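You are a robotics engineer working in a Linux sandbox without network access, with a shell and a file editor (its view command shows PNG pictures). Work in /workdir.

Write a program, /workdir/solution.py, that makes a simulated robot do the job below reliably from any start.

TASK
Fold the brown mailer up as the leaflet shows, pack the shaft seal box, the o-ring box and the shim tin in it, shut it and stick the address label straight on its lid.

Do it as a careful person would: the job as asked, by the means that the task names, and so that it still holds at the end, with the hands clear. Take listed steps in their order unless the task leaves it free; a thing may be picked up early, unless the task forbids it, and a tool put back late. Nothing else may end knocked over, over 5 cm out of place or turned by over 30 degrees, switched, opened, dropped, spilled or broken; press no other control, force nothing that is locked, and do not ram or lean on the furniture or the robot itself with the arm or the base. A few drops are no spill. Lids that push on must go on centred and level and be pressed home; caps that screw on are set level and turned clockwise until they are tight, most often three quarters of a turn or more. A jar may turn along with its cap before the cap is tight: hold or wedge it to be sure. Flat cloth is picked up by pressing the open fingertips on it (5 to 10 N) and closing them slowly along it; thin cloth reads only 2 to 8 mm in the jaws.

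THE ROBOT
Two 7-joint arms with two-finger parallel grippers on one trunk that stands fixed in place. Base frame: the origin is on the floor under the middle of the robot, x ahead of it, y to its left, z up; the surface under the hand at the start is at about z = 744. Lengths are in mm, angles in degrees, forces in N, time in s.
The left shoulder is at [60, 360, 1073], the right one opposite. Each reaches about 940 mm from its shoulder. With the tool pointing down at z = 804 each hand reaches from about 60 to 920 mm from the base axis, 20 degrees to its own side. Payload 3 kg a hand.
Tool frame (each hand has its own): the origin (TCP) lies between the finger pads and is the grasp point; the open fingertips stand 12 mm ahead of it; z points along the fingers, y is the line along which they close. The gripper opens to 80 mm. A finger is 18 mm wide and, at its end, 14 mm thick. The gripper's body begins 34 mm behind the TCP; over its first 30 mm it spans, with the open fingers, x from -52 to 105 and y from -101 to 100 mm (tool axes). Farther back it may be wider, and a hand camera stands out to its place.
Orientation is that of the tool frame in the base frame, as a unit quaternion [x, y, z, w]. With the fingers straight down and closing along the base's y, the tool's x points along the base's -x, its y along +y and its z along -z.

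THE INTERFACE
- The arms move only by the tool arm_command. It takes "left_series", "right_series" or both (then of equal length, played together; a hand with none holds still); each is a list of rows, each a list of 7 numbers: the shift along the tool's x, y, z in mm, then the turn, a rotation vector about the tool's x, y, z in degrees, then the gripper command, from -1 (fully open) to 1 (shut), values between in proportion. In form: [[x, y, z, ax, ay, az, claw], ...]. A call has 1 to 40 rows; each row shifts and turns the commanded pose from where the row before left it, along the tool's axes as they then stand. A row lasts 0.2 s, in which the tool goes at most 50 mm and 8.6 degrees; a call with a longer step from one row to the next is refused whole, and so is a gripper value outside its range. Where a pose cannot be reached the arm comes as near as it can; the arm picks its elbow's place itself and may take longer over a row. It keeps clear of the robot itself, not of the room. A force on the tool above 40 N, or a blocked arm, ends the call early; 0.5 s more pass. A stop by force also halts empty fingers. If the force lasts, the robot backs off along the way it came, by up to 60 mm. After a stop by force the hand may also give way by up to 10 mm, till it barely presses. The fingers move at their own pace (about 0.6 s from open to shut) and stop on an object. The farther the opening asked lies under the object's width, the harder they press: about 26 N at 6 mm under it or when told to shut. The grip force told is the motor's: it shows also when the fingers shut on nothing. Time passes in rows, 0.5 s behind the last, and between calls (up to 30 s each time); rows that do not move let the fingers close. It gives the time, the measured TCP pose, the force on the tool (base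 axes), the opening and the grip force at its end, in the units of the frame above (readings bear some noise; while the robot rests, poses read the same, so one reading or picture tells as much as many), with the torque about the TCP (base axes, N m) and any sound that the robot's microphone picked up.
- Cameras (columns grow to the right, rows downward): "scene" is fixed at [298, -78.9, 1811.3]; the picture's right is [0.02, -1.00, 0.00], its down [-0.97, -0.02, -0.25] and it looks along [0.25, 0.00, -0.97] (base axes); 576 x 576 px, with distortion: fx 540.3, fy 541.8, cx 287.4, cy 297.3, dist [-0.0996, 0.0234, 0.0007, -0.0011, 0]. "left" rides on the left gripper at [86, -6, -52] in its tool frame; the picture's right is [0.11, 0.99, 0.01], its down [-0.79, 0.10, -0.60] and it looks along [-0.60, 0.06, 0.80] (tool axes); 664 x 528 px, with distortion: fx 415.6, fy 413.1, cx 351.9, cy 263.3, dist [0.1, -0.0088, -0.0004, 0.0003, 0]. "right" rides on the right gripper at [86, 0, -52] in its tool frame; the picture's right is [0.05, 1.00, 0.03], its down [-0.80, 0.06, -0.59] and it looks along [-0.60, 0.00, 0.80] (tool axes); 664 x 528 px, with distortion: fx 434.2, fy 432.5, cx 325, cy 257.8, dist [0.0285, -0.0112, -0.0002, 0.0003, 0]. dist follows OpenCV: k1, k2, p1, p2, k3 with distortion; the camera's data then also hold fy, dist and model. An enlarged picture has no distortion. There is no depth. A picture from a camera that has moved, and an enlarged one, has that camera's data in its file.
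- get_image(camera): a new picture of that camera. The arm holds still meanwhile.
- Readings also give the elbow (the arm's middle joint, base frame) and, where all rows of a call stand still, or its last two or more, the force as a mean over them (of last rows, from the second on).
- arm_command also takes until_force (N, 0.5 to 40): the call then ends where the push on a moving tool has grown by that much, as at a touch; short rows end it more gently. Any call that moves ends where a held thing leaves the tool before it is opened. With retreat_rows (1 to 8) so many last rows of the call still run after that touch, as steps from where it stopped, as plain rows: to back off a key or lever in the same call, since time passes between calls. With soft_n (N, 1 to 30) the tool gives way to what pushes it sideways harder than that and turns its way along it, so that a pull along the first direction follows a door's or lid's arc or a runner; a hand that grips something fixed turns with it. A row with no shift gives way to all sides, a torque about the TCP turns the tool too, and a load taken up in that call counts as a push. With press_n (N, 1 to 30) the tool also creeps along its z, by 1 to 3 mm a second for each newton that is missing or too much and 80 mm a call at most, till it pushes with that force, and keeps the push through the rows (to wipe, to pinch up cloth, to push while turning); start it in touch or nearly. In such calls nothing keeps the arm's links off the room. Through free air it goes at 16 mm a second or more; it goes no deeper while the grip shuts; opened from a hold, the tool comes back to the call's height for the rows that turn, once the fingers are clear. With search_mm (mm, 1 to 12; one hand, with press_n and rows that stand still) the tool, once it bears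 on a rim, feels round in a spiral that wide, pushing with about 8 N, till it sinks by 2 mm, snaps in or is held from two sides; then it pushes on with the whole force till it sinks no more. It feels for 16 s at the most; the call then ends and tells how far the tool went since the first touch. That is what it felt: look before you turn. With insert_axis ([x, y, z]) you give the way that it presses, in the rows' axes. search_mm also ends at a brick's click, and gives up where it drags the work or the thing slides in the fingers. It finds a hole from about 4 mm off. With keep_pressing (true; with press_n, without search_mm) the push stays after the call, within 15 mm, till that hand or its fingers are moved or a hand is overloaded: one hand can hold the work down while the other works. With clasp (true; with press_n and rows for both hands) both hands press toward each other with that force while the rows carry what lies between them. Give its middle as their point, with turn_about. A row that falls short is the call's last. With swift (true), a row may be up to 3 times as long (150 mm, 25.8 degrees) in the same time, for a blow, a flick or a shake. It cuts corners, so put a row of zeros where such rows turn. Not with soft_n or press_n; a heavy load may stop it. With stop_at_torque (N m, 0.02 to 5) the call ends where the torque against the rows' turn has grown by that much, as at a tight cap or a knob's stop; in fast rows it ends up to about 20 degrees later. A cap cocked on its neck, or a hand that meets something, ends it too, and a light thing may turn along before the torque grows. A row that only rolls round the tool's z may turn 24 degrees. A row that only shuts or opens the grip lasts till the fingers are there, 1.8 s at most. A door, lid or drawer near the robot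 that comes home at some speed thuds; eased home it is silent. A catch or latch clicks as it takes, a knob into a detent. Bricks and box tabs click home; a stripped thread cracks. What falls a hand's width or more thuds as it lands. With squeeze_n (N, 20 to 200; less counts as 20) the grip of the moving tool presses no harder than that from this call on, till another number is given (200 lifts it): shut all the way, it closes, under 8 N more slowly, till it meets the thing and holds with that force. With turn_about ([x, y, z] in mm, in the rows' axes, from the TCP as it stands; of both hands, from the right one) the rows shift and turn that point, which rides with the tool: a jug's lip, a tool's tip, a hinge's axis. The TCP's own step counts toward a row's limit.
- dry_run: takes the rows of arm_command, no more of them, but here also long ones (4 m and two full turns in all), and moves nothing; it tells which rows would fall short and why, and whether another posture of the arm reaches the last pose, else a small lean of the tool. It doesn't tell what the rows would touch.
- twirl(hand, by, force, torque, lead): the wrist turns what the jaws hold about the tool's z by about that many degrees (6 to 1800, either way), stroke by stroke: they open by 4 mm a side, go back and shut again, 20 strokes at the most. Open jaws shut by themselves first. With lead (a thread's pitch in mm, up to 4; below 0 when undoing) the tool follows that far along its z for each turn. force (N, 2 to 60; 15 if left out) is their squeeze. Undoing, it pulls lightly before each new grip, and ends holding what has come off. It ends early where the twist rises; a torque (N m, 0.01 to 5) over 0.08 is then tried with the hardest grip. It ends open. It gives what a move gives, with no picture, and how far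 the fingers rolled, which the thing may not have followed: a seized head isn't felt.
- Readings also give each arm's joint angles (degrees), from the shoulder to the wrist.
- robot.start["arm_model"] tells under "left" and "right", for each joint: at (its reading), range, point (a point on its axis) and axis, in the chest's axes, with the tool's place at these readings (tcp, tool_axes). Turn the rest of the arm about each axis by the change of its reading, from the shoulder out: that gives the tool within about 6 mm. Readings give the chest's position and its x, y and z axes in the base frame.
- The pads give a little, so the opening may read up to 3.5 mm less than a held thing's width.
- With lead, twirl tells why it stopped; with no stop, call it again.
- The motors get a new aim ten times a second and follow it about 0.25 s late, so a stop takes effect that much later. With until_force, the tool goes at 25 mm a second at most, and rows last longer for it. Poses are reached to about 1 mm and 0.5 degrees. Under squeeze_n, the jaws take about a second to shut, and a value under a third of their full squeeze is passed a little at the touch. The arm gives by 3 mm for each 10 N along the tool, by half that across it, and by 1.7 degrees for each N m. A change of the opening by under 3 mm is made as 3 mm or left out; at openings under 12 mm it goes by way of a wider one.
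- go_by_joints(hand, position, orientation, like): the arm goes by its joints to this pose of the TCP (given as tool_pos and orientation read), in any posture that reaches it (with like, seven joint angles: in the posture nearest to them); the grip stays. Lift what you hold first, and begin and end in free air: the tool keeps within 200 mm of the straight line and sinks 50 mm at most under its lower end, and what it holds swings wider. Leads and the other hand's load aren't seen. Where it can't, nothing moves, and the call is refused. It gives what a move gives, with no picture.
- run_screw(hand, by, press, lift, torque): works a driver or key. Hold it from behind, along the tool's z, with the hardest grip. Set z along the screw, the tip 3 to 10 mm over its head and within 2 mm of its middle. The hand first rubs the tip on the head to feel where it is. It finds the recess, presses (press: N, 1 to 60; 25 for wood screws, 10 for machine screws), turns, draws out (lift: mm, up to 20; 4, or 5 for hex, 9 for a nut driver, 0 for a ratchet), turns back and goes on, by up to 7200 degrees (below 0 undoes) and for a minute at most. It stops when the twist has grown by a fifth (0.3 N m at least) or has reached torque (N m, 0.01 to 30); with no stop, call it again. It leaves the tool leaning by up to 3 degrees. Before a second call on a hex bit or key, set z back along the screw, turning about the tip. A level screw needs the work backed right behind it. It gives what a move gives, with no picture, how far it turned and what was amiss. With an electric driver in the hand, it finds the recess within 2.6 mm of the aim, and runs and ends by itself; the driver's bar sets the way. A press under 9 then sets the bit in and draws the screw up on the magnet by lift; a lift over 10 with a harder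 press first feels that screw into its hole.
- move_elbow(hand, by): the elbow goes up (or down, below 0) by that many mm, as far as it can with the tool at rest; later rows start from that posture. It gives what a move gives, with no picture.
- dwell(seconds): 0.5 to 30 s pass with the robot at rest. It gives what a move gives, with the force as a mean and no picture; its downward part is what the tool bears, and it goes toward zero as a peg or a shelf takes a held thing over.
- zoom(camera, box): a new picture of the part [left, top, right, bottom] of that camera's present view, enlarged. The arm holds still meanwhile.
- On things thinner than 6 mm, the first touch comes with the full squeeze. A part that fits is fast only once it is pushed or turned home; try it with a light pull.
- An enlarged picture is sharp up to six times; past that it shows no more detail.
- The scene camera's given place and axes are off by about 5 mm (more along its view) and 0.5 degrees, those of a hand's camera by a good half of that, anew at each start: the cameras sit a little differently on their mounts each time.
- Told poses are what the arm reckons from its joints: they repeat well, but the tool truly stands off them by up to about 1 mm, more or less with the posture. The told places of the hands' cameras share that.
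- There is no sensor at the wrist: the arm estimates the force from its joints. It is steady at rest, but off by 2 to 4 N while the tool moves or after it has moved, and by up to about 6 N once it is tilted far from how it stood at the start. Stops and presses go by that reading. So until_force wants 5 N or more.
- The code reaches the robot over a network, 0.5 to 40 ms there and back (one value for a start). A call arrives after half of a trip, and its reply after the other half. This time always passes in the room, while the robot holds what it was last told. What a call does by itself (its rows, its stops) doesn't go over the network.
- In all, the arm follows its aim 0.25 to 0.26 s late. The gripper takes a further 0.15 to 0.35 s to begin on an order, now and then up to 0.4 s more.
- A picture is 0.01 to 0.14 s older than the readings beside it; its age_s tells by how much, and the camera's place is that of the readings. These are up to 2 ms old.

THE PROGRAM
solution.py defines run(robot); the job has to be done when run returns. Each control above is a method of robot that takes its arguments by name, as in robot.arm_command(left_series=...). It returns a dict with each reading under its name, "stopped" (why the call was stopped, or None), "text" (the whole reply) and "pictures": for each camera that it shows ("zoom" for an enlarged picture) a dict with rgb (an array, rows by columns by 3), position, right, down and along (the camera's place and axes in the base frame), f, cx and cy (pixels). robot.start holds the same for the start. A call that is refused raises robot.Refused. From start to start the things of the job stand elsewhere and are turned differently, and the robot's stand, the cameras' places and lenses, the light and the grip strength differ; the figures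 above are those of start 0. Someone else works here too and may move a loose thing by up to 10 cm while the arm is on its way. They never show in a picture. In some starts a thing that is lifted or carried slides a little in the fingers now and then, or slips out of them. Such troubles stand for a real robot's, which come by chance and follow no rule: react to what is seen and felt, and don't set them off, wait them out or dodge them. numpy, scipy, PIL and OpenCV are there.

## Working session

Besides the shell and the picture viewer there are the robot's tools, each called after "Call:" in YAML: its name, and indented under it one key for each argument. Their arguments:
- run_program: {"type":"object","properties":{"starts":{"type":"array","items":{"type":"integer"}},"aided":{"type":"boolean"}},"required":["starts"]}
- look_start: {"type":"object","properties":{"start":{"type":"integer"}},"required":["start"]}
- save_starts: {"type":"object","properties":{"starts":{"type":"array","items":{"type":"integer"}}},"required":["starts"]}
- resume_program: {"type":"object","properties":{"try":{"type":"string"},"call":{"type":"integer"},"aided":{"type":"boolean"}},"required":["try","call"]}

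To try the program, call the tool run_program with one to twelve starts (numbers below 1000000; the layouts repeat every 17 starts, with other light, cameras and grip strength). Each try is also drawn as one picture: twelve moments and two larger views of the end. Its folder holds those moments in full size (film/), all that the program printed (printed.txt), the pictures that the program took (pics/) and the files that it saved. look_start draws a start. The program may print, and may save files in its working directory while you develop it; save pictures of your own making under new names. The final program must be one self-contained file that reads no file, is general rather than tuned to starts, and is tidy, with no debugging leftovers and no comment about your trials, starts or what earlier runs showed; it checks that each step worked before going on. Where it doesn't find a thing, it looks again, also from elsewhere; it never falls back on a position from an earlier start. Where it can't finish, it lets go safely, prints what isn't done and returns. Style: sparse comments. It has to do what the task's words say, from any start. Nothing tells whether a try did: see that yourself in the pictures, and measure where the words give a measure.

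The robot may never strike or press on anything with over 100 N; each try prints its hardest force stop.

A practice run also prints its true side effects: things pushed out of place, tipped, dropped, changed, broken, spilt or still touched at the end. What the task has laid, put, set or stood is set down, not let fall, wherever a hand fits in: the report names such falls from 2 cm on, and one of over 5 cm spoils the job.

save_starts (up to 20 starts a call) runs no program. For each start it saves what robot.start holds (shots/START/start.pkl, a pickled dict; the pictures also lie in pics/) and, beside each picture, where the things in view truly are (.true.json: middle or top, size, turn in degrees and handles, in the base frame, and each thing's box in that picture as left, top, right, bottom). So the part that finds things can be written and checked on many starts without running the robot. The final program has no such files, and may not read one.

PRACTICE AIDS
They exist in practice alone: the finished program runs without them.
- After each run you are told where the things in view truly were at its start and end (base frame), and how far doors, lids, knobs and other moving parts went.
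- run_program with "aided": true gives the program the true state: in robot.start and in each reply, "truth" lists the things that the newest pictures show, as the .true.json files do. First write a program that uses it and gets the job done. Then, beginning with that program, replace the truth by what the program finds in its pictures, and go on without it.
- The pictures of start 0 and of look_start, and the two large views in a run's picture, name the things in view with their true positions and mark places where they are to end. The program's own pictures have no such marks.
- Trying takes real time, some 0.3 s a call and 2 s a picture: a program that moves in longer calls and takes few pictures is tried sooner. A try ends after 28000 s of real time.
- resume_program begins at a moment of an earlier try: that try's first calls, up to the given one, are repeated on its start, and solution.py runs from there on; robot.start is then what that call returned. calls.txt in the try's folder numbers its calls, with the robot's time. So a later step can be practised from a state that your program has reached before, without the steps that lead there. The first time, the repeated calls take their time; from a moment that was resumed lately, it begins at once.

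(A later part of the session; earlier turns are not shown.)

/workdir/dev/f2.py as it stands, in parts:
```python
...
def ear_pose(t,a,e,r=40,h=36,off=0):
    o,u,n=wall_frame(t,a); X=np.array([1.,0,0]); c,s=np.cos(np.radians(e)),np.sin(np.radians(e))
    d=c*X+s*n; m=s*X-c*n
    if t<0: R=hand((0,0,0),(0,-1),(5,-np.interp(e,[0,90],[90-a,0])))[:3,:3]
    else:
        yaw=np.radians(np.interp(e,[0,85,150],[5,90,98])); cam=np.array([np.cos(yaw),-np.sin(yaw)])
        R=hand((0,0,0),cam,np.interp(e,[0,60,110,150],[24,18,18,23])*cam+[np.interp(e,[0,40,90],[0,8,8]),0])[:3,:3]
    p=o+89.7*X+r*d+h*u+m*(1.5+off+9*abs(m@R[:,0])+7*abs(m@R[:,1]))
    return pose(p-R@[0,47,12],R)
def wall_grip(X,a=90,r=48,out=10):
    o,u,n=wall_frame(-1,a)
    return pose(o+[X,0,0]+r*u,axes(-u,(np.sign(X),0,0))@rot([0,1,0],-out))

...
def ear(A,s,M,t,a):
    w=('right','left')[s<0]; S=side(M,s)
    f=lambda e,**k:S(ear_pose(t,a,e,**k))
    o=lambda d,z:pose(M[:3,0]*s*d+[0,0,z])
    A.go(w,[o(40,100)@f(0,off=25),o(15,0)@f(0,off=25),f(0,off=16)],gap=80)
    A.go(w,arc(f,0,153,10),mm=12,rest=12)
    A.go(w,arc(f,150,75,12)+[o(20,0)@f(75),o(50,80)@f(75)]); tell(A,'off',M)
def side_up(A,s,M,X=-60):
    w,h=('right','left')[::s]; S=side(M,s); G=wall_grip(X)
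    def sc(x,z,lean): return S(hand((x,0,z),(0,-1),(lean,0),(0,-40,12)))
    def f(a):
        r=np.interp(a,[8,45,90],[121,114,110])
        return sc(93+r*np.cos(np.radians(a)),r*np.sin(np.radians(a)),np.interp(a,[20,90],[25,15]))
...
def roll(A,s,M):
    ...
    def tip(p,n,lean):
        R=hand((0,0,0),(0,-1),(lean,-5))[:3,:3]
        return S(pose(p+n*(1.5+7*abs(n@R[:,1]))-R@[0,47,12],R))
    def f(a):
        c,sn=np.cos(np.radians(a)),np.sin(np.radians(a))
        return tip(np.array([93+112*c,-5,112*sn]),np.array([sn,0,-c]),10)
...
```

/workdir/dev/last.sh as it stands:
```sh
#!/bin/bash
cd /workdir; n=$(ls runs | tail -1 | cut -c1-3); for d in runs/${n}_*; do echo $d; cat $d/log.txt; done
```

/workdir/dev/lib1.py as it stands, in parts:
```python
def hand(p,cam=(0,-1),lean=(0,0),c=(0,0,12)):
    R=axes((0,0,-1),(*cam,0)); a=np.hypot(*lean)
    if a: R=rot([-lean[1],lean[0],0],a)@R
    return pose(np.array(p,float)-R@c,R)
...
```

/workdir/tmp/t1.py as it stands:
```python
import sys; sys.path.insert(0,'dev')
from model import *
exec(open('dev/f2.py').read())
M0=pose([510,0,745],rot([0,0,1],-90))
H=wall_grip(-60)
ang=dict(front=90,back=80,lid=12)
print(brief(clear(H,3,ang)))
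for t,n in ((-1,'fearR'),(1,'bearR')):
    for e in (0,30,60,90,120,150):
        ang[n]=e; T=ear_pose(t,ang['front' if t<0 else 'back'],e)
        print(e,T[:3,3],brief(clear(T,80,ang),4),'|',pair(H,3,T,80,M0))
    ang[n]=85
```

```bash
cd /workdir && dev/last.sh
```

```text
runs/040_start14
press t97 M[523 -8 746] y-84 t0 | l[-189.7 0.4 1.7] f[-3 -6 18] g80 r[97.6 149.3 182.6] f[-1 -1 1] g80 | F=74 lid=8 tuck=-1 wR=1 B~35
under t99 M[523 -8 746] y-84 t0 | l[-189.6 0.4 1.7] f[-4 -4 18] g80 r[45.2 204.4 115.4] f[-1 -1 0] g80 | B=35 lid=8 tuck=-1 wR=1
a140 t105 M[523 -8 746] y-84 t0 | l[-189.6 0.4 1.7] f[-4 -3 18] g80 r[46. -159.6 137.8] f[2 -1 1] g80 | F=74 lid=19 tuck=1 eLB=-1 wR=1 B~135
shut t109 M[522 -8 746] y-84 t0 | l[-189.2 0.6 1.7] f[-3 -3 17] g80 r[44.4 -40.4 78.8] f[1 0 1] g0 | F=74 B=136 lid=13 tuck=1 eLB=-3 wR=1
root t111 M[522 -8 746] y-84 t0 | l[-189.2 0.6 1.7] f[-3 -3 18] g80 r[44.5 34.7 36.9] f[-1 -1 3] g0 | B=131 lid=9 eLB=-1 eRB=-1 wR=1
a140 t112 M[522 -8 746] y-84 t0 | l[-189.2 0.6 1.7] f[-3 -2 17] g80 r[44.4 31. 33.6] f[0 1 4] g0 | B=136 lid=9 eLB=-2 eRB=-2 wR=1
a145 t113 M[522 -8 746] y-84 t0 | l[-189.2 0.6 1.7] f[-3 -2 17] g80 r[44.3 29.1 31.4] f[1 2 8] g0 | B=139 lid=9 eLB=-5 eRB=-5 wR=1
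a150 t114 M[522 -8 746] y-84 t0 | l[-189.2 0.6 1.7] f[-3 -2 17] g80 r[44.4 27. 29.4] f[-2 3 11] g0 | B=142 lid=9 eLB=-10 eRB=-10 wR=1
a155 t115 M[522 -8 746] y-84 t0 | l[-189.2 0.6 1.7] f[-3 -2 17] g80 r[44.3 25.3 26.9] f[0 3 14] g0 | B=144 lid=9 eLB=-16 eRB=-16 wR=1
held t124 M[522 -8 746] y-84 t0 | l[-189.2 0.6 1.7] f[-3 -2 17] g80 r[44.3 23.3 24.2] f[-1 0 12] g0 | B=148 lid=9 eLB=-28 eRB=-28 wR=1
out t128 M[522 -9 746] y-85 t0 | l[-189.1 0.7 1.6] f[-3 -2 17] g80 r[43.5 -51.4 170.1] f[-1 -1 0] g0 | F=74 lid=10 tuck=1 eLB=-12 wR=1 B~118
off t130 M[522 -9 746] y-84 t0 | l[-189.1 0.7 1.6] f[-3 -2 17] g80 r[44.4 111.7 209.8] f[0 -1 1] g0 | F=74 B=89 lid=9 tuck=1 eLB=-12 wR=1
off t132 M[522 -8 746] y-84 t0 | l[-189.7 0.8 102.8] f[-2 -1 0] g80 r[44. 111.7 268.6] f[0 -1 -1] g0 | F=74 B=89 lid=9 tuck=1 eLB=-12 wR=1
wait t144 M[522 -8 746] y-84 t0 | l[504.1 180.6 848.4] f[0 1 0] g80 r[449.6 -299.3 1050.6] f[0 1 1] g0 | F=74 B=89 lid=9 tuck=1 eLB=-12 wR=1
wait t152 M[522 -8 746] y-84 t0 | l[504. 180.6 848.4] f[0 1 0] g80 r[449.6 -299.3 1050.7] f[0 1 1] g0 | F=74 B=89 lid=9 tuck=1 eLB=-12 wR=1
wait t161 M[522 -8 746] y-84 t0 | l[504. 180.6 848.4] f[0 1 0] g80 r[449.6 -299.3 1050.7] f[0 1 1] g0 | F=74 B=89 lid=9 tuck=1 eLB=-12 wR=1
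```

```bash
cd /workdir && python3 - <<'EOF'
s=open('dev/f2.py').read()
s=s.replace("np.interp(e,[0,85,150],[5,90,98])","np.interp(e,[0,75,150],[0,90,100])").replace("np.interp(e,[0,60,110,150],[24,18,18,23])*cam+[np.interp(e,[0,40,90],[0,8,8]),0]","np.interp(e,[0,50,100,150],[25,20,24,28])*cam+[np.interp(e,[0,40,90,150],[0,10,14,18]),0]")
s=s.replace("def wall_grip(X,a=90,","def wall_grip(X,a=87,").replace("to=90","to=87")
s=s.replace("[o(40,100)@f(0,off=25),o(15,0)@f(0,off=25),f(0,off=16)]","[o(30,100)@f(0,off=32),o(20,0)@f(0,off=32),f(0,off=28)]")
s=s.replace("(lean,-5))","(lean,-16))").replace("hand((x,0,z),(0,-1),(lean,0)","hand((x,-10,z),(0,-1),(lean,-np.interp(z,[10,80],[0,12]))").replace(",-5,",",-10,")
open('dev/f2.py','w').write(s)
s=open('tmp/t1.py').read()
s=s.replace("front=90,back=80,lid=12","front=87,back=88,lid=9").replace("exec(open('dev/f2.py').read())","exec(open('dev/f2.py').read())")
open('tmp/t1.py','w').write(s)
EOF
python3 tmp/t1.py | cut -c1-170 | sed -n '1p;8,13p'; tail -1 runs/040_start14/calls.txt
```

```text
f+/front=0 f-/front=0 body/front=14 body/lid=14 body/wingL=14
0 [134.8 115.9  46.6] f+/bearR=-5 body/wingR=1 | hands bbox/body=143 arms=160 qL[ 18  23  17 143  -1   7 -56] qR[ -4  38  24 117  25  24 -99]
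30 [160.9  84.2  43.5] f+/bearR=-4 body/wingR=10 | hands bbox/body=118 arms=176 qL[ 18  23  17 143  -1   7 -56] qR[-24  40  39 133   0  -2 -50]
60 [165.6  42.8  39. ] f+/bearR=-2 f-/innerR=13 | hands bbox/body=97 arms=150 qL[ 18  23  17 143  -1   7 -56] qR[ -5  33  21 142 -10 -16   3]
90 [147.1  16.2  37. ] f+/bearR=-1 f-/innerR=8 f+/fearR=11 f-/table=12 | hands bbox/body=69 arms=125 qL[ 18  23  17 143  -1   7 -56] qR[ 15  31   9 145   2 -22  21]
120 [126.5  13.3  35.4] f+/bearR=1 f-/innerR=6 f-/topR=8 f-/table=8 | hands bbox/body=51 arms=109 qL[ 18  23  17 143  -1   7 -56] qR[ 21  32   6 145   6 -25  26]
150 [107.9  20.4  33.5] f+/bearR=0 f-/outerR=2 f-/topR=2 f-/table=5 | hands bbox/body=41 arms=95 qL[ 18  23  17 143  -1   7 -56] qR[ 27  34   4 142   9 -27  30]
69 161.0 s arm_command
```

```bash
cd /workdir && ls && ls dev && cat dev/b.sh dev/last.sh && cat dev/lib0.py dev/dbg.py dev/lib1.py
```

```text
__pycache__
dev
pics
runs
shots
solution.py
start0
tmp
b.sh
dbg.py
e1.py
e10.py
e11.py
e12.py
e13.py
e2.py
e3.py
e4.py
e5.py
e6.py
e7.py
e8.py
e9.py
f1.py
f2.py
last.sh
lib0.py
lib1.py
model.py
mont.py
rect.py
vis0.py
#!/bin/bash
cd /workdir; cat dev/lib0.py dev/dbg.py dev/lib1.py dev/f?.py dev/e13.py > solution.py; python3 -m py_compile solution.py
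#!/bin/bash
cd /workdir; n=$(ls runs | tail -1 | cut -c1-3); for d in runs/${n}_*; do echo $d; cat $d/log.txt; done
import time
import numpy as np
import cv2
from scipy.spatial.transform import Rotation as Rot

HANDS = ("left", "right")
np.set_printoptions(precision=1, suppress=True, linewidth=200)

def unit(v):
    v = np.asarray(v, float)
    return v / np.linalg.norm(v)

def pose(p, R=None):
    T = np.eye(4)
    T[:3, 3] = p
    if R is not None:
        T[:3, :3] = R
    return T

def rot(axis, deg):
    return Rot.from_rotvec(unit(axis) * np.radians(deg)).as_matrix()

def axes(z, x):
    z = unit(z)
    x = unit(np.asarray(x, float) - z * np.dot(x, z))
    return np.column_stack([x, np.cross(z, x), z])

def inv(T):
    return pose(-T[:3, :3].T @ T[:3, 3], T[:3, :3].T)

def step(A, B):
    D = inv(A) @ B
    return D[:3, 3], np.degrees(Rot.from_matrix(D[:3, :3]).as_rotvec())

def between(A, B, s):
    _, w = step(A, B)
    return pose(A[:3, 3] + s * (B[:3, 3] - A[:3, 3]), A[:3, :3] @ Rot.from_rotvec(np.radians(w) * s).as_matrix())

class Arms:
    def __init__(self, robot):
        self.robot = robot
        self.r = robot.start
        self.aim = {h: self.at(h) for h in HANDS}
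        self.gap = {h: 80.0 if self.r[h + "_grip_width"] > 78 else self.r[h + "_grip_width"] for h in HANDS}
        for h in HANDS:
            if self.r[h + "_gripper_force"] > 5: self.gap[h] = 0

    def at(self, h):
        return pose(self.r[h + "_tool_pos"], Rot.from_quat(self.r[h + "_orientation"]).as_matrix())

    def force(self, h):
        return np.array(self.r[h + "_ft_force"])

    def move(self, left=None, right=None, mm=45, deg=8, gap=None, rest=0, **opt):
        paths = {}
        for h, way in (("left", left), ("right", right)):
            if way is None:
                continue
            if isinstance(way, np.ndarray) and way.ndim == 2:
                way = [way]
            cur, out = self.aim[h], []
            for T in way:
                d, w = step(cur, T)
                n = max(1, int(np.ceil(max(np.linalg.norm(d) / mm, np.linalg.norm(w) / deg))))
                out += [between(cur, T, (i + 1) / n) for i in range(n)]
                cur = T
            paths[h] = out
            if gap is not None:
                self.gap[h] = gap[h] if isinstance(gap, dict) else gap
        n = max(len(p) for p in paths.values()) + rest
        for p in paths.values():
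            p += [p[-1]] * (n - len(p))
        for a in range(0, n, 40):
            series = {}
            for h, p in paths.items():
                rows = []
                for T in p[a:a + 40]:
                    d, w = step(self.aim[h], T)
                    rows.append([float(x) for x in (*d, *w, 1 - self.gap[h] / 40)])
                    self.aim[h] = T
                series[h + "_series"] = rows
            self.r = self.robot.arm_command(**series, **opt)
            if self.r["stopped"] or "press_n" in opt or "soft_n" in opt:
                for h in (HANDS if self.r["stopped"] else paths):
                    self.aim[h] = self.at(h)
            for h in paths:
                if h + " hand out of reach" in self.r["text"]:
                    self.aim[h] = self.at(h); print("SHORT", [l for l in self.r["text"].split("\n") if "out of reach" in l])
            if self.r["stopped"]:
                "as was asked" in self.r["stopped"] or print("STOP", self.r["stopped"])
                return False
        return True

    def go(self, h, way, **k):
        return self.move(**{h: way}, **k)
import builtins
_log = open('log.txt','w')
def print(*a):
    builtins.print(*a, file=_log, flush=True)
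SHORT = {'front wall':'F','back wall':'B','lid':'lid','tuck flap':'tuck','left outer wall':'Lo','left wall top':'Lt','left inner wall':'Li','right outer wall':'Ro','right wall top':'Rt','right inner wall':'Ri','left front ear':'eLF','right front ear':'eRF','left back ear':'eLB','right back ear':'eRB','left lid wing':'wL','right lid wing':'wR'}
def things(r):
    t = r.get('truth')
    if t is None: return {}
    if isinstance(t, dict): t = t['things']
    return {x['name']: x for x in t}
def true_frame(r):
    m = things(r)['brown mailer']
    return pose(m['centre'], rot([0,0,1], m['yaw']))
def tell(A, tag, M=None):
    T = things(A.r)
    s = ' '.join('%s=%.0f' % (v, T['brown mailer '+k]['now']) for k, v in SHORT.items() if 'brown mailer '+k in T and abs(T['brown mailer '+k]['now'])>0.5)
    m = T.get('brown mailer')
    if m and 'brown mailer back wall' not in T and 'brown mailer lid' in T:
        q=inv(true_frame(A.r))@[*T['brown mailer lid']['pivot'],1]; s+=' B~%.0f'%np.degrees(np.arctan2(q[2],q[1]-59))
    ms = '' if m is None else 'M%s y%.0f t%s' % ([int(x) for x in m['centre']], m['yaw'], m['tilt'])
    Mi = np.eye(4) if M is None else inv(M)
    out = ''
    for h in HANDS:
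        tip = (Mi @ A.at(h) @ [0,0,12,1])[:3]
        out += ' %s%s f%s g%.0f' % (h[0], tip, np.round(Mi[:3,:3] @ A.force(h)).astype(int), A.r[h+'_grip_width'])
    snd = [l for l in A.r['text'].split('\n') if not any(k in l for k in ('time:','_tool_pos','_orientation','_force','force:','_torque','_grip_width','joint angles','_elbow','allow a turn','chest','as was asked','still pressing','stops so far','stopped in','out of reach'))]
    print(' '.join(('%s t%.0f %s |%s | %s %s' % (tag, A.r['time'], ms, out, s, snd or '')).replace(',','').replace('[ ','[').replace('[ ','[').split()))

def hand(p,cam=(0,-1),lean=(0,0),c=(0,0,12)):
    R=axes((0,0,-1),(*cam,0)); a=np.hypot(*lean)
    if a: R=rot([-lean[1],lean[0],0],a)@R
    return pose(np.array(p,float)-R@c,R)
def up(T,d): return pose([0,0,d])@T
def feel(A,h,T,depth=3.5):
    A.go(h,up(T,6),mm=25)
    for k in range(5):
        A.go(h,up(T,-depth-2*k),mm=4,rest=1)
        if A.at(h)[2,3]-A.aim[h][2,3]>1.6: break
    return A.at(h)[2,3]-T[2,3]
def press(A,h,T,d=8):
    dz=feel(A,h,T,d)
    if abs(dz)>1: A.go(h,up(T,dz-d),rest=1)
    return dz
def Q(A): print('   q',np.round(A.r['left_joint angles']).astype(int),np.round(A.r['right_joint angles']).astype(int))
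def angle(A,name): return things(A.r)['brown mailer '+name]['now']
def free(A,h,d=40):
    A.go(h,up(A.aim[h],d),rest=2); A.aim[h]=A.at(h)
```

```bash
cd /workdir && cat dev/f1.py dev/f2.py dev/e13.py
```

```text
def arc(f,a,b,step=8):
    return [f(x) for x in np.linspace(a,b,1+max(1,int(np.ceil(abs(b-a)/step))))[1:]]
def side(M,s):
    return lambda T: M@np.diag([s,1,1,1.])@T@np.diag([1,s,1,1.])
def crease_back(A,s=1):
    w,h=('right','left')[::s]
    M=true_frame(A.r); S=side(M,s)
    H=S(hand((5,-45,1.5),(-1,0),(-18,0),(9,0,12)))
    n=unit((0.34,0.94,0)); dz=0
    def back(a,d,p=3,m=0):
        q=np.array([0,59,0])+rot([1,0,0],a)@(np.array([100,223.3-59,0])+d*n)
        return S(hand(q+[0,0,dz],(n[1],-n[0]),p*n[:2],(0,-40,12-m)))
    A.move(**{h:up(H,20),w:up(back(0,7),30)},gap=80)
    A.go(h,up(H,4)); A.go(h,up(H,-7),mm=5)
    dz=feel(A,w,up(back(0,7),-1))-1+0.4
    g=lambda a:back(a,np.interp(a,[0,8,18,34],[-2,-4,-4,-6]))
    A.go(w,[back(0,7),back(0,-2)]+arc(g,0,14,2),mm=4); tell(A,'lift',M)
    for a in (19,24,29,34):
        A.go(w,arc(g,a-5,a,2),mm=6); tell(A,'lift',M)
    A.go(w,arc(lambda a:back(a,np.interp(a,[14,34],[2,-6])),34,14,4)+[back(14,10)],mm=10); tell(A,'rest',M)
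    A.go(w,[back(3.6,8,10,8),back(3.6,-1.5,10,8)],mm=5); tell(A,'in',M)
    f=lambda a:back(a,np.interp(a,[3.6,12,25,40],[-1.5,-3.5,-2,0]),np.interp(a,[3.6,20,70],[10,14,5]),8)
    A.go(w,arc(f,3.6,20,3),mm=8); tell(A,'20',M)
    A.go(w,arc(f,20,70,5),rest=3); tell(A,'top',M)
    A.go(w,arc(f,70,30,5)+[back(26,15),up(back(26,15),60)]); tell(A,'off',M)
    A.go(h,up(H,25))
def front_wall(A):
    M=true_frame(A.r)
    H=lambda p:hand((-5,98,1.5),(-1,0),(-18,p),(9,54,12))
    def scoop(y,z,p,X=55):
        return M@hand((X,y,z),(1,0),(0,-p),(0,40,12))
    def sc(a):
        r=np.interp(a,[20,45],[56,49])
        return scoop(-59-r*np.cos(np.radians(a)),r*np.sin(np.radians(a)),np.interp(a,[40,80],[28,10]))
    A.move(left=up(M@H(8),45),right=[M@hand((190,20,150),(1,0)),scoop(-135,70,28)])
    A.go('left',up(M@H(8),-4),mm=7,rest=1); tell(A,'press',M)
    A.go('right',[scoop(-135,9,28),scoop(-115,9,28)],mm=15)
    A.go('right',sc(20),mm=5)
    A.go('left',up(M@H(-0.5),-7),deg=1.5,rest=1); tell(A,'flat',M)
    A.go('right',arc(sc,20,72),rest=1); tell(A,'up',M)
    M=true_frame(A.r)
    def grip(a, r=48, X=55, out=0):
        a=np.radians(a); d=np.array([0,-np.cos(a),np.sin(a)])
        return M@pose(np.array([X,-59,0])+r*d, axes(-d,(1,0,0))@rot([0,1,0],-out))
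    A.go('right',grip(68,out=10)@pose([0,-38.5,0])); tell(A,'along',M)
    for g in (60,40,20,0):
        A.go('right',grip(68,out=10)@pose([0,-max(0,g/2-1.5),0]),gap=g)
    A.go('right',A.aim['right'],rest=2); tell(A,'pinch',M); Q(A)
    A.go('left',[up(M@H(0),100),M@hand((-230,0,150),(-1,0))]); tell(A,'free',M)
    A.go('right',arc(lambda a:grip(a,out=np.interp(a,[68,90],[10,0])),68,128), rest=2); tell(A,'over',M); Q(A)
    A.r=A.robot.dwell(seconds=6)
    A.go('right',arc(grip,128,76)); tell(A,'back',M)
    A.go('right',grip(76),gap=40,rest=3); A.go('right',grip(76,120)); tell(A,'done',M)
def flat(A):
    M=true_frame(A.r); M[2,3]=A.z0; return M
def back_wall(A):
    M=flat(A)
    H=hand((-15,-10,1.5),(0,-1),(0,0))
    def back(a,d=None):
        yaw=np.interp(a,[20,80],[20,0]); n=rot([0,0,1],-yaw)@[0,1,0]; o=np.array([n[1],-n[0],0])
        d=-np.interp(a,[20,60],[4.5,13]) if d is None else d
        q=np.array([0,59,0])+rot([1,0,0],a)@(np.array([106,221-59+d,-1.5]))
        return M@hand(q,o[:2],np.interp(a,[20,90],[12,0])*n[:2]+np.interp(a,[20,80],[4,15])*o[:2],(0,-40,12))
    A.move(left=up(M@H,110),right=[M@hand((160,0,170),(1,0)),up(back(25,25),50)],gap=80)
    A.go('left',up(M@H,15)); A.go('left',up(M@H,-7),mm=5); tell(A,'press',M)
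    M=flat(A)
    A.go('right',back(1.8,8)); A.go('right',back(1.8),mm=5); tell(A,'under',M)
    a0=1.8
    for a in (30,60,95):
        A.go('right',arc(back,a0,a,6),rest=1); tell(A,'a%d'%a,M); a0=a
    Q(A)
    A.go('right',arc(back,95,42,6)+[back(42,12),up(back(42,12),60)]); tell(A,'off',M)
def back_over(A):
    M=flat(A)
    H=hand((-190,0,1.5),(-1,0))
    def at(a,r,off=0): return np.array([0,59,0])+rot([1,0,0],a)@np.array([45,r,-off])
    def push(a,r=218): return M@hand(at(a,r),(1,0),(10,np.interp(a,[90,148],[0,32])),(0,-40,12))
    def root(a,r=56,off=1.5,p=25): return M@hand(at(a,r,off),(1,0),(5,p),(0,14,12))
    A.go('left',[up(A.aim['left'],110),up(M@H,100),up(M@H,15)]); A.go('left',up(M@H,-7),mm=5); tell(A,'press',M)
    A.go('right',[up(push(34,240),80),push(34,240),push(31,232),push(32)]); tell(A,'under',M)
    A.go('right',arc(push,32,148,5),rest=1); tell(A,'a140',M)
    A.go('right',root(143,140,p=32),mm=15); A.go('right',A.aim['right'],gap=0); tell(A,'shut',M)
    A.go('right',[root(133,64,3,30),root(133)],mm=15,rest=1); tell(A,'root',M)
    a0=133
    for a in (140,145,150,155):
        A.go('right',arc(root,a0,a,4),rest=1); tell(A,'a%d'%a,M); a0=a
    A.r=A.robot.dwell(seconds=8); tell(A,'held',M)
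    A.go('right',arc(root,a0,133,5)+[root(133,64,3,30),root(130,140,p=32),root(125,215,p=32)],mm=15); tell(A,'out',M)
    A.go('right',arc(lambda a:root(a,215,p=np.interp(a,[80,125],[10,32])),125,80)); tell(A,'off',M)
    A.go('right',[up(A.aim['right'],60)]); A.go('left',up(M@H,100)); tell(A,'off',M)
def wall_frame(t,a):
    """x along the crease, y up the wall, z its inner normal"""
    u=np.array([0,t*np.cos(np.radians(a)),np.sin(np.radians(a))]); n=np.array([0,-t*u[2],t*u[1]])
    return np.array([0,59.*t,0]),u,n
def ear_pose(t,a,e,r=40,h=36,off=0):
    o,u,n=wall_frame(t,a); X=np.array([1.,0,0]); c,s=np.cos(np.radians(e)),np.sin(np.radians(e))
    d=c*X+s*n; m=s*X-c*n
    if t<0: R=hand((0,0,0),(0,-1),(5,-np.interp(e,[0,90],[90-a,0])))[:3,:3]
    else:
        yaw=np.radians(np.interp(e,[0,75,150],[0,90,100])); cam=np.array([np.cos(yaw),-np.sin(yaw)])
        R=hand((0,0,0),cam,np.interp(e,[0,50,100,150],[25,20,24,28])*cam+[np.interp(e,[0,40,90,150],[0,10,14,18]),0])[:3,:3]
    p=o+89.7*X+r*d+h*u+m*(1.5+off+9*abs(m@R[:,0])+7*abs(m@R[:,1]))
    return pose(p-R@[0,47,12],R)
def wall_grip(X,a=87,r=48,out=10):
    o,u,n=wall_frame(-1,a)
    return pose(o+[X,0,0]+r*u,axes(-u,(np.sign(X),0,0))@rot([0,1,0],-out))

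def take_front(A,s,X=-60,F=75):
    h=('left','right')[s<0]; M=flat(A); S=side(M,s)
    A.go(h,[up(A.aim[h],max(0,A.z0+150-A.aim[h][2,3])),S(hand((-150,-90,160),(-1,0))),S(wall_grip(X,F,110))],gap=40)
    A.go(h,S(wall_grip(X,F))); A.go(h,A.aim[h],gap=0,rest=2)
    return M
def hold_front(A,s,M,X=-60,F=75,to=87):
    h=('left','right')[s<0]; S=side(M,s)
    A.go(h,arc(lambda a:S(wall_grip(X,a)),F,to)+[up(S(wall_grip(X,to)),-4)],mm=5,rest=1); tell(A,'held',M)
def leave_front(A,s,M,X=-60,F=75,to=87):
    h=('left','right')[s<0]; S=side(M,s)
    A.go(h,arc(lambda a:S(wall_grip(X,a)),to,F+1)); A.go(h,A.aim[h],gap=40,rest=1); A.go(h,[S(wall_grip(X,F,110)),S(hand((-200,-90,160),(-1,-1)))]); tell(A,'free',M)
def carry(A,s,M,G):
    h=('left','right')[s<0]; T=G@inv(M)@A.aim[h]
    A.go(h,[up(A.aim[h],3),up(T,3),T],mm=12,deg=3)
def ear(A,s,M,t,a):
    w=('right','left')[s<0]; S=side(M,s)
    f=lambda e,**k:S(ear_pose(t,a,e,**k))
    o=lambda d,z:pose(M[:3,0]*s*d+[0,0,z])
    A.go(w,[o(30,100)@f(0,off=32),o(20,0)@f(0,off=32),f(0,off=28)],gap=80)
    A.go(w,arc(f,0,153,10),mm=12,rest=12)
    A.go(w,arc(f,150,75,12)+[o(20,0)@f(75),o(50,80)@f(75)]); tell(A,'off',M)
def side_up(A,s,M,X=-60):
    w,h=('right','left')[::s]; S=side(M,s); G=wall_grip(X)
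    def sc(x,z,lean): return S(hand((x,-10,z),(0,-1),(lean,-np.interp(z,[10,80],[0,12])),(0,-40,12)))
    def f(a):
        r=np.interp(a,[8,45,90],[121,114,110])
        return sc(93+r*np.cos(np.radians(a)),r*np.sin(np.radians(a)),np.interp(a,[20,90],[25,15]))
    tilt=pose([-226,0,0])@pose([0,0,0],rot([0,1,0],-4.5))@pose([226,0,0])
    A.move(**{h:S(tilt@G),w:sc(245,110,25)},gap={h:0,w:80}); tell(A,'lifted',M)
    A.go(w,[sc(245,10,25),sc(216,10,25)],mm=25); tell(A,'under',M)
    A.go(h,up(S(G),-4),mm=6,rest=1); tell(A,'down',M); a0=5
    for a in (30,60,90,100):
        A.go(w,arc(f,a0,a),rest=1); tell(A,'a%d'%a,M); a0=a
    Q(A)
    A.go(w,A.aim[w],rest=12)
    A.go(w,arc(f,100,40)+[up(f(40),70)]); tell(A,'off',M)
def roll(A,s,M):
    w,h=('right','left')[::s]; S=side(M,s)
    def tip(p,n,lean):
        R=hand((0,0,0),(0,-1),(lean,-16))[:3,:3]
        return S(pose(p+n*(1.5+7*abs(n@R[:,1]))-R@[0,47,12],R))
    def f(a):
        c,sn=np.cos(np.radians(a)),np.sin(np.radians(a))
        return tip(np.array([93+112*c,-10,112*sn]),np.array([sn,0,-c]),10)
    def g(p):
        c,sn=np.cos(np.radians(p)),np.sin(np.radians(p)); r=np.interp(p,[0,90,180],[42,44,40])
        o=np.array([93-6.6*np.sin(np.radians(p/2)),-10,63.2+6.6*np.cos(np.radians(p/2))])
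        return tip(o+r*np.array([-sn,0,c]),np.array([c,0,sn]),np.interp(p,[30,130],[10,0]))
    A.go(w,[pose(M[:3,0]*s*15+[0,0,70])@f(40),pose(M[:3,0]*s*15)@f(40)]); tell(A,'behind',M)
    A.go(w,arc(f,40,90),rest=1); tell(A,'up',M); a0=0
    for a in (45,90,120,150,165,180):
        A.go(w,arc(g,a0,a,10),rest=1); tell(A,'p%d'%a,M); a0=a
    T=A.aim[w]
    for gp in (60,40,25,12):
        A.go(w,T@pose([0,40-gp/2,0]),gap=gp)
    tell(A,'near',M)
    A.go(w,T@pose([0,35.2,0]),gap=0,rest=3); tell(A,'pinch',M)
    A.go(w,A.aim[w],gap=40,rest=3); tell(A,'open',M)
def run(robot):
    A = Arms(robot); A.z0=745.8; free(A,'left')
    back_over(A)
    A.go('right',hand((450,-300,1050),(-1,-1)))
    for k in range(3):
        A.go('right',A.aim['right'],rest=39); tell(A,'wait')
```

```bash
cd /workdir && cat dev/model.py; cat tmp/t1.py; cat dev/mont.py; cat dev/vis0.py
```

```text
import sys, pickle, numpy as np, cv2
sys.path.insert(0,'/workdir/dev')
from lib0 import *
from scipy.spatial import ConvexHull
def sym(half): return half+[(-x,y) for x,y in half[::-1]]
def panels():
    P={'base':(None,None,None,sym([(93,-59),(93,59)])),
       'front':('base',(0,-59),(0,-1),sym([(4,-111.3),(9.5,-116),(11,-121.5),(90,-121.5),(90,-59)])),
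       'back':('base',(0,59),(0,1),sym([(90,59),(90,122)])),
       'lid':('back',(0,122),(0,1),sym([(82.3,122),(82.3,236.4)])),
       'tuck':('lid',(0,236.4),(0,1),sym([(77,236.4),(77,271),(75.3,279),(70.6,286.2),(63.4,291),(55,292.6)]))}
    ear=[(89.7,62),(140,62),(143.7,66),(143.7,104),(119,117.5),(89.7,119.5)]
    for s,n in ((1,'R'),(-1,'L')):
        f=lambda pts,t=1:[(s*x,t*y) for x,y in pts]
        P['fear'+n]=('front',(s*89.7,0),(s,0),f(ear,-1)); P['bear'+n]=('back',(s*89.7,0),(s,0),f(ear))
        P['wing'+n]=('lid',(s*82.3,0),(s,0),f([(82.3,124.5),(90,125.6),(100,130),(109,136.5),(118,146),(126,156.5),(135.3,172),(135.3,210.5),(82.3,229.7)]))
        P['outer'+n]=('base',(s*93,0),(s,0),f([(93,-59),(99,-60.3),(156.2,-60.3),(156.2,60.3),(99,60.3),(93,59)]))
        P['top'+n]=('outer'+n,(s*156.2,0),(s,0),f([(156.2,-56.4),(162.8,-56),(162.8,56),(156.2,56.4)]))
        P['inner'+n]=('top'+n,(s*162.8,0),(s,0),f([(162.8,-56),(222.8,-53),(222.8,53),(162.8,56)]))
    return P
PANELS=panels()
def frames(ang):
    T={}
    for n,(par,p,d,_) in PANELS.items():
        if par is None: T[n]=np.eye(4); continue
        R=rot(np.cross([*d,0],[0,0,1]),ang.get(n,0)); q=np.array([*p,0.])
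        T[n]=T[par]@pose(q-R@q,R)
    return T
def samples(poly,e=2.5,g=6):
    poly=np.array(poly,float); out=[]
    for a,b in zip(poly,np.roll(poly,-1,0)):
        n=max(1,int(np.linalg.norm(b-a)/e)); out+=list(a+(b-a)*np.arange(n)[:,None]/n)
    lo,hi=poly.min(0),poly.max(0)
    for x in np.arange(lo[0]+g/2,hi[0],g):
        for y in np.arange(lo[1]+g/2,hi[1],g):
            if cv2.pointPolygonTest(poly.astype(np.float32),(float(x),float(y)),False)>0: out.append((x,y))
    out=np.array(out); return np.c_[out,np.zeros(len(out)),np.ones(len(out))]
SAMP={n:samples(v[3]) for n,v in PANELS.items()}
class Part:
    def __init__(s,pts):
        s.v=np.array(pts,float); h=ConvexHull(s.v); s.eq=np.unique(np.round(h.equations,5),axis=0); s.tri=h.simplices; s.n=h.equations[:,:3]
        dirs=np.array([unit((a,b,c)) for a in (-1,0,1) for b in (-1,0,1) for c in (-1,0,1) if (a,b,c)!=(0,0,0)])
        s.eq=np.vstack([s.eq,np.c_[dirs,-(s.v@dirs.T).max(0)]]).astype(np.float32)
        E={tuple(sorted((t[i],t[(i+1)%3]))) for t in s.tri for i in range(3)}
        s.pts=np.vstack([np.linspace(s.v[a],s.v[b],2+int(np.linalg.norm(s.v[a]-s.v[b])/10)) for a,b in E]); s.pts=np.c_[s.pts,np.ones(len(s.pts))]
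        s.c=s.v.mean(0); s.rad=np.linalg.norm(s.v-s.c,axis=1).max()
    def sdf(s,P): return (P@s.eq.T).max(1)
def box(x,y,z): return [(a,b,c) for a in x for b in y for c in z]
FING=Part(box((-9,9),(0,14),(12,))+box((-10.5,10.5),(0,26),(-30,-36)))
cyl=lambda r,z0,z1,c=(0,0):[(c[0]+r*np.cos(a),c[1]+r*np.sin(a),z) for a in np.arange(10)*np.pi/5 for z in (z0,z1)]
BODY={'body':Part(box((-20,20),(-101,101),(-34,))+box((-27,27),(-103,103),(-75,))+box((-31,31),(-90,90),(-100,))),
      'bbox':Part(box((-52,-28),(-18,18),(-44,-84))),
      'cam':Part([(x,y,z) for x,z in ((74,-58),(104,-40),(92,-85),(120,-66)) for y in (-20,20)]),
      'brk':Part(box((28,),(-5,5),(-92,-104))+box((95,),(-5,5),(-62,-74))),
      'l7':Part(cyl(45,-100,-165))}
def parts(T,gap):
    out={k:(T,p) for k,p in BODY.items()}
    out['f+']=(T@pose([0,gap/2,0]),FING); out['f-']=(T@pose([0,-gap/2,0],rot([0,0,1],180)),FING)
    return out
def clear(T,gap,ang,lim=15):
    F=frames(ang); out=[]
    for k,(Tp,p) in parts(T,gap).items():
        Ti=inv(Tp)
        for n in PANELS:
            Q=SAMP[n]@(Ti@F[n]).T; d=p.sdf(Q); i=d.argmin()
            if d[i]-1.5<lim: out.append((round(float(d[i]-1.5),1),k,n))
        z=(p.v@Tp[2,:3]+Tp[2,3]).min()+1.5
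        if z<lim: out.append((round(float(z),1),k,'table'))
    return sorted(out)
def brief(c,n=5): return ' '.join('%s/%s=%.0f'%(k,p,d) for d,k,p in c[:n])
S14=pickle.load(open('/workdir/shots/14/start.pkl','rb'))
class Chain:
    def __init__(s,h):
        m=S14['arm_model'][h]; s.at=np.array(m['at']); s.lim=np.array(m['range']); s.p=np.array(m['point'])+[0,0,1073.1]; s.a=np.array([unit(a) for a in m['axis']])
        s.T=pose(np.array(m['tcp'])+[0,0,1073.1],np.array(m['tool_axes']).T); s.h=h
    def fk(s,q):
        T=np.eye(4); P=[];A=[]
        Rs=Rot.from_rotvec(s.a*np.radians(q-s.at)[:,None]).as_matrix()
        for i in range(7):
            P.append(T[:3,:3]@s.p[i]+T[:3,3]); A.append(T[:3,:3]@s.a[i]); T=T@pose(s.p[i]-Rs[i]@s.p[i],Rs[i])
        return T@s.T,np.array(P),np.array(A)
    def ik(s,G,q0=None,pull=0.1,n=80):
        nom=np.array([25,10,10,120,0,60,0.]); q=nom.copy() if q0 is None else np.array(q0,float)
        w=np.array([.3,.3,1,.3,.5,.3,.1])
        for it in range(n):
            T,P,A=s.fk(q); e=np.r_[(G[:3,3]-T[:3,3])/300,Rot.from_matrix(G[:3,:3]@T[:3,:3].T).as_rotvec()]
            J=np.vstack([np.cross(A,T[:3,3]-P).T/300,A.T]); Ji=J.T@np.linalg.inv(J@J.T+1e-3*np.eye(6))
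            g=np.radians(w*(nom-q)+4*(np.maximum(0,s.lim[:,0]+25-q)-np.maximum(0,q-s.lim[:,1]+25)))
            dq=np.degrees(Ji@e+(np.eye(7)-Ji@J)@g*(pull if it<n-8 else 0)); q=np.clip(q+dq*min(1,20/np.abs(dq).max()),s.lim[:,0],s.lim[:,1])
        return q,np.linalg.norm(e)*300
    def balls(s,q):
        T,P,A=s.fk(q); z=T[:3,2]; j7=T[:3,3]-207*z; fa=unit(np.sign(A[4]@(P[4]-P[3]))*A[4])
        segs=[(P[1],P[2],68),(P[2],P[3],68),(P[3],P[4]-384*fa,68),(P[4]-384*fa,P[4],62),(P[4]-30*A[5],P[4]+30*A[5],62),(j7-35*z,j7+45*z,50)]
        return np.vstack([np.c_[np.linspace(a,b,6),np.full(6,r)] for a,b,r in segs])
CH={h:Chain(h) for h in HANDS}
def pair(TL,gL,TR,gR,M=None):
    a,b=parts(TL,gL),parts(TR,gR); best=(1e9,)
    for k,(Ta,pa) in a.items():
        for n,(Tb,pb) in b.items():
            D=inv(Tb)@Ta; d=min(pb.sdf(pa.pts@D.T).min(),pa.sdf(pb.pts@inv(D).T).min())
            best=min(best,(float(d),k,n))
    s='hands %s/%s=%.0f'%(best[1],best[2],best[0])
    if M is not None:
        (ql,el),(qr,er)=CH['left'].ik(M@TL),CH['right'].ik(M@TR)
        A,B=CH['left'].balls(ql),CH['right'].balls(qr)
        d=(np.linalg.norm(A[:,None,:3]-B[None,:,:3],axis=2)-A[:,None,3]-B[None,:,3]).min()
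        for balls,ps in ((A,b),(B,a)):
            for Tp,p in ps.values(): d=min(d,(p.sdf(np.c_[balls[:,:3],np.ones(len(balls))]@inv(M@Tp).T)-balls[:,3]).min())
        s+=' arms=%.0f qL%s%s qR%s%s'%(d,ql.round().astype(int),'!%.0f'%el if el>1 else '',qr.round().astype(int),'!%.0f'%er if er>1 else '')
    return s
def draw(ang,hands,views=((0,-90),(0,-10),(-80,-15)),size=380,span=560,c=(30,20,70)):
    F=frames(ang); tris=[]
    for T,g in hands:
        for k,(Tp,p) in parts(T,g).items():
            V=p.v@Tp[:3,:3].T+Tp[:3,3]; tris+=[(V[t],(90,90,90) if k in('cam','bbox','brk') else (235,235,235)) for t in p.tri]
    for n,v in PANELS.items():
        V=np.array(v[3]); tris.append(((np.c_[V,0*V[:,0],1+0*V[:,0]]@F[n].T)[:,:3],(80,160,210)))
    ims=[]; U,W=np.meshgrid(np.arange(size),np.arange(size))
    for az,el in views:
        R=rot([0,0,1],-az)@rot([1,0,0],el); r,f,u=R.T; im=np.full((size,size,3),150,np.uint8); zb=np.full((size,size),1e9); k=size/span
        for V,col in tris:
            Q=np.c_[(V-c)@r*k+size/2,-(V-c)@u*k+size/2,(V-c)@f*k]; n=np.cross(Q,np.roll(Q,-1,0)).sum(0)
            if abs(n[2])<1e-3*np.linalg.norm(n)+1e-9: continue
            m=np.zeros((size,size),np.uint8); cv2.fillPoly(m,[np.round(Q[:,:2]).astype(np.int32)],1)
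            if len(V)>3: cv2.polylines(m,[np.round(Q[:,:2]).astype(np.int32)],True,2)
            z=np.clip((n@Q[0]-n[0]*U-n[1]*W)/n[2],Q[:,2].min(),Q[:,2].max()); ok=(m>0)&(z<zb); zb[ok]=z[ok]
            im[ok]=np.array(col)*(0.55+0.45*abs(unit(n)@unit([.3,.5,1]))); im[ok&(m==2)]=0
        ims.append(im)
    return np.hstack(ims)
def hand(p,cam=(0,-1),lean=(0,0),c=(0,0,12)):
    R=axes((0,0,-1),(*cam,0)); a=np.hypot(*lean)
    if a: R=rot([-lean[1],lean[0],0],a)@R
    return pose(np.array(p,float)-R@c,R)
M0=pose([480,0,745],rot([0,0,1],-90))
def armgap(ql,qr):
    ql,qr=np.array(ql,float),np.array(qr,float)
    A,B=CH['left'].balls(ql),CH['right'].balls(qr); a,b=parts(CH['left'].fk(ql)[0],80),parts(CH['right'].fk(qr)[0],80)
    D=(np.linalg.norm(A[:,None,:3]-B[None,:,:3],axis=2)-A[:,None,3]-B[None,:,3]); i,j=np.unravel_index(D.argmin(),D.shape); out=[(round(D.min()),i//6,j//6)]
    for balls,ps in ((A,b),(B,a)):
        for k,(Tp,p) in ps.items():
            d=(p.sdf(np.c_[balls[:,:3],np.ones(len(balls))]@inv(Tp).T)-balls[:,3]); out.append((round(d.min()),k,d.argmin()//6))
    return sorted(out,key=lambda x:x[0])[:2]
import sys; sys.path.insert(0,'dev')
from model import *
exec(open('dev/f2.py').read())
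M0=pose([510,0,745],rot([0,0,1],-90))
H=wall_grip(-60)
ang=dict(front=87,back=88,lid=9)
print(brief(clear(H,3,ang)))
for t,n in ((-1,'fearR'),(1,'bearR')):
    for e in (0,30,60,90,120,150):
        ang[n]=e; T=ear_pose(t,ang['front' if t<0 else 'back'],e)
        print(e,T[:3,3],brief(clear(T,80,ang),4),'|',pair(H,3,T,80,M0))
    ang[n]=85
import cv2, numpy as np, glob, sys
# usage: mont.py out cols width pattern...
out, cols, w = sys.argv[1], int(sys.argv[2]), int(sys.argv[3])
fs=[]
for p in sys.argv[4:]: fs+=sorted(glob.glob(p))
ims=[]
for f in fs:
    im=cv2.imread(f); s=w/im.shape[1]
    im=cv2.resize(im,(w,int(im.shape[0]*s)),interpolation=cv2.INTER_AREA if s<1 else cv2.INTER_CUBIC)
    cv2.putText(im,f.split('/')[-1][:-4],(4,16),0,0.55,(0,0,255),2)
    ims.append(im)
h=max(i.shape[0] for i in ims)
ims=[np.vstack([i,np.zeros((h-i.shape[0],w,3),np.uint8)]) for i in ims]
while len(ims)%cols: ims.append(np.zeros_like(ims[0]))
cv2.imwrite(out,np.vstack([np.hstack(ims[r:r+cols]) for r in range(0,len(ims),cols)]))
print(len(fs))
import numpy as np, cv2, pickle, json
def project(p, P):
    D = np.asarray(P,float) - p['position']
    z = D @ p['along']; x = D @ p['right']/z; y = D @ p['down']/z
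    if p.get('dist') is not None:
        k1,k2,p1,p2,k3 = p['dist']; r2=x*x+y*y; k=1+r2*(k1+r2*(k2+r2*k3))
        x,y = x*k+2*p1*x*y+p2*(r2+2*x*x), y*k+p1*(r2+2*y*y)+2*p2*x*y
    return np.stack([p['f']*x+p['cx'], p.get('fy',p['f'])*y+p['cy']],-1)
def load(f):
    p=json.load(open(f[:-4]+'.json')); p={k:(np.array(v) if isinstance(v,list) else v) for k,v in p.items()}
    p['rgb']=cv2.imread(f)[:,:,::-1].copy(); return p
def truth(i):
    return {t['name']:t for t in json.load(open(f'shots/{i}/pics/000_scene.true.json'))['things']}
```

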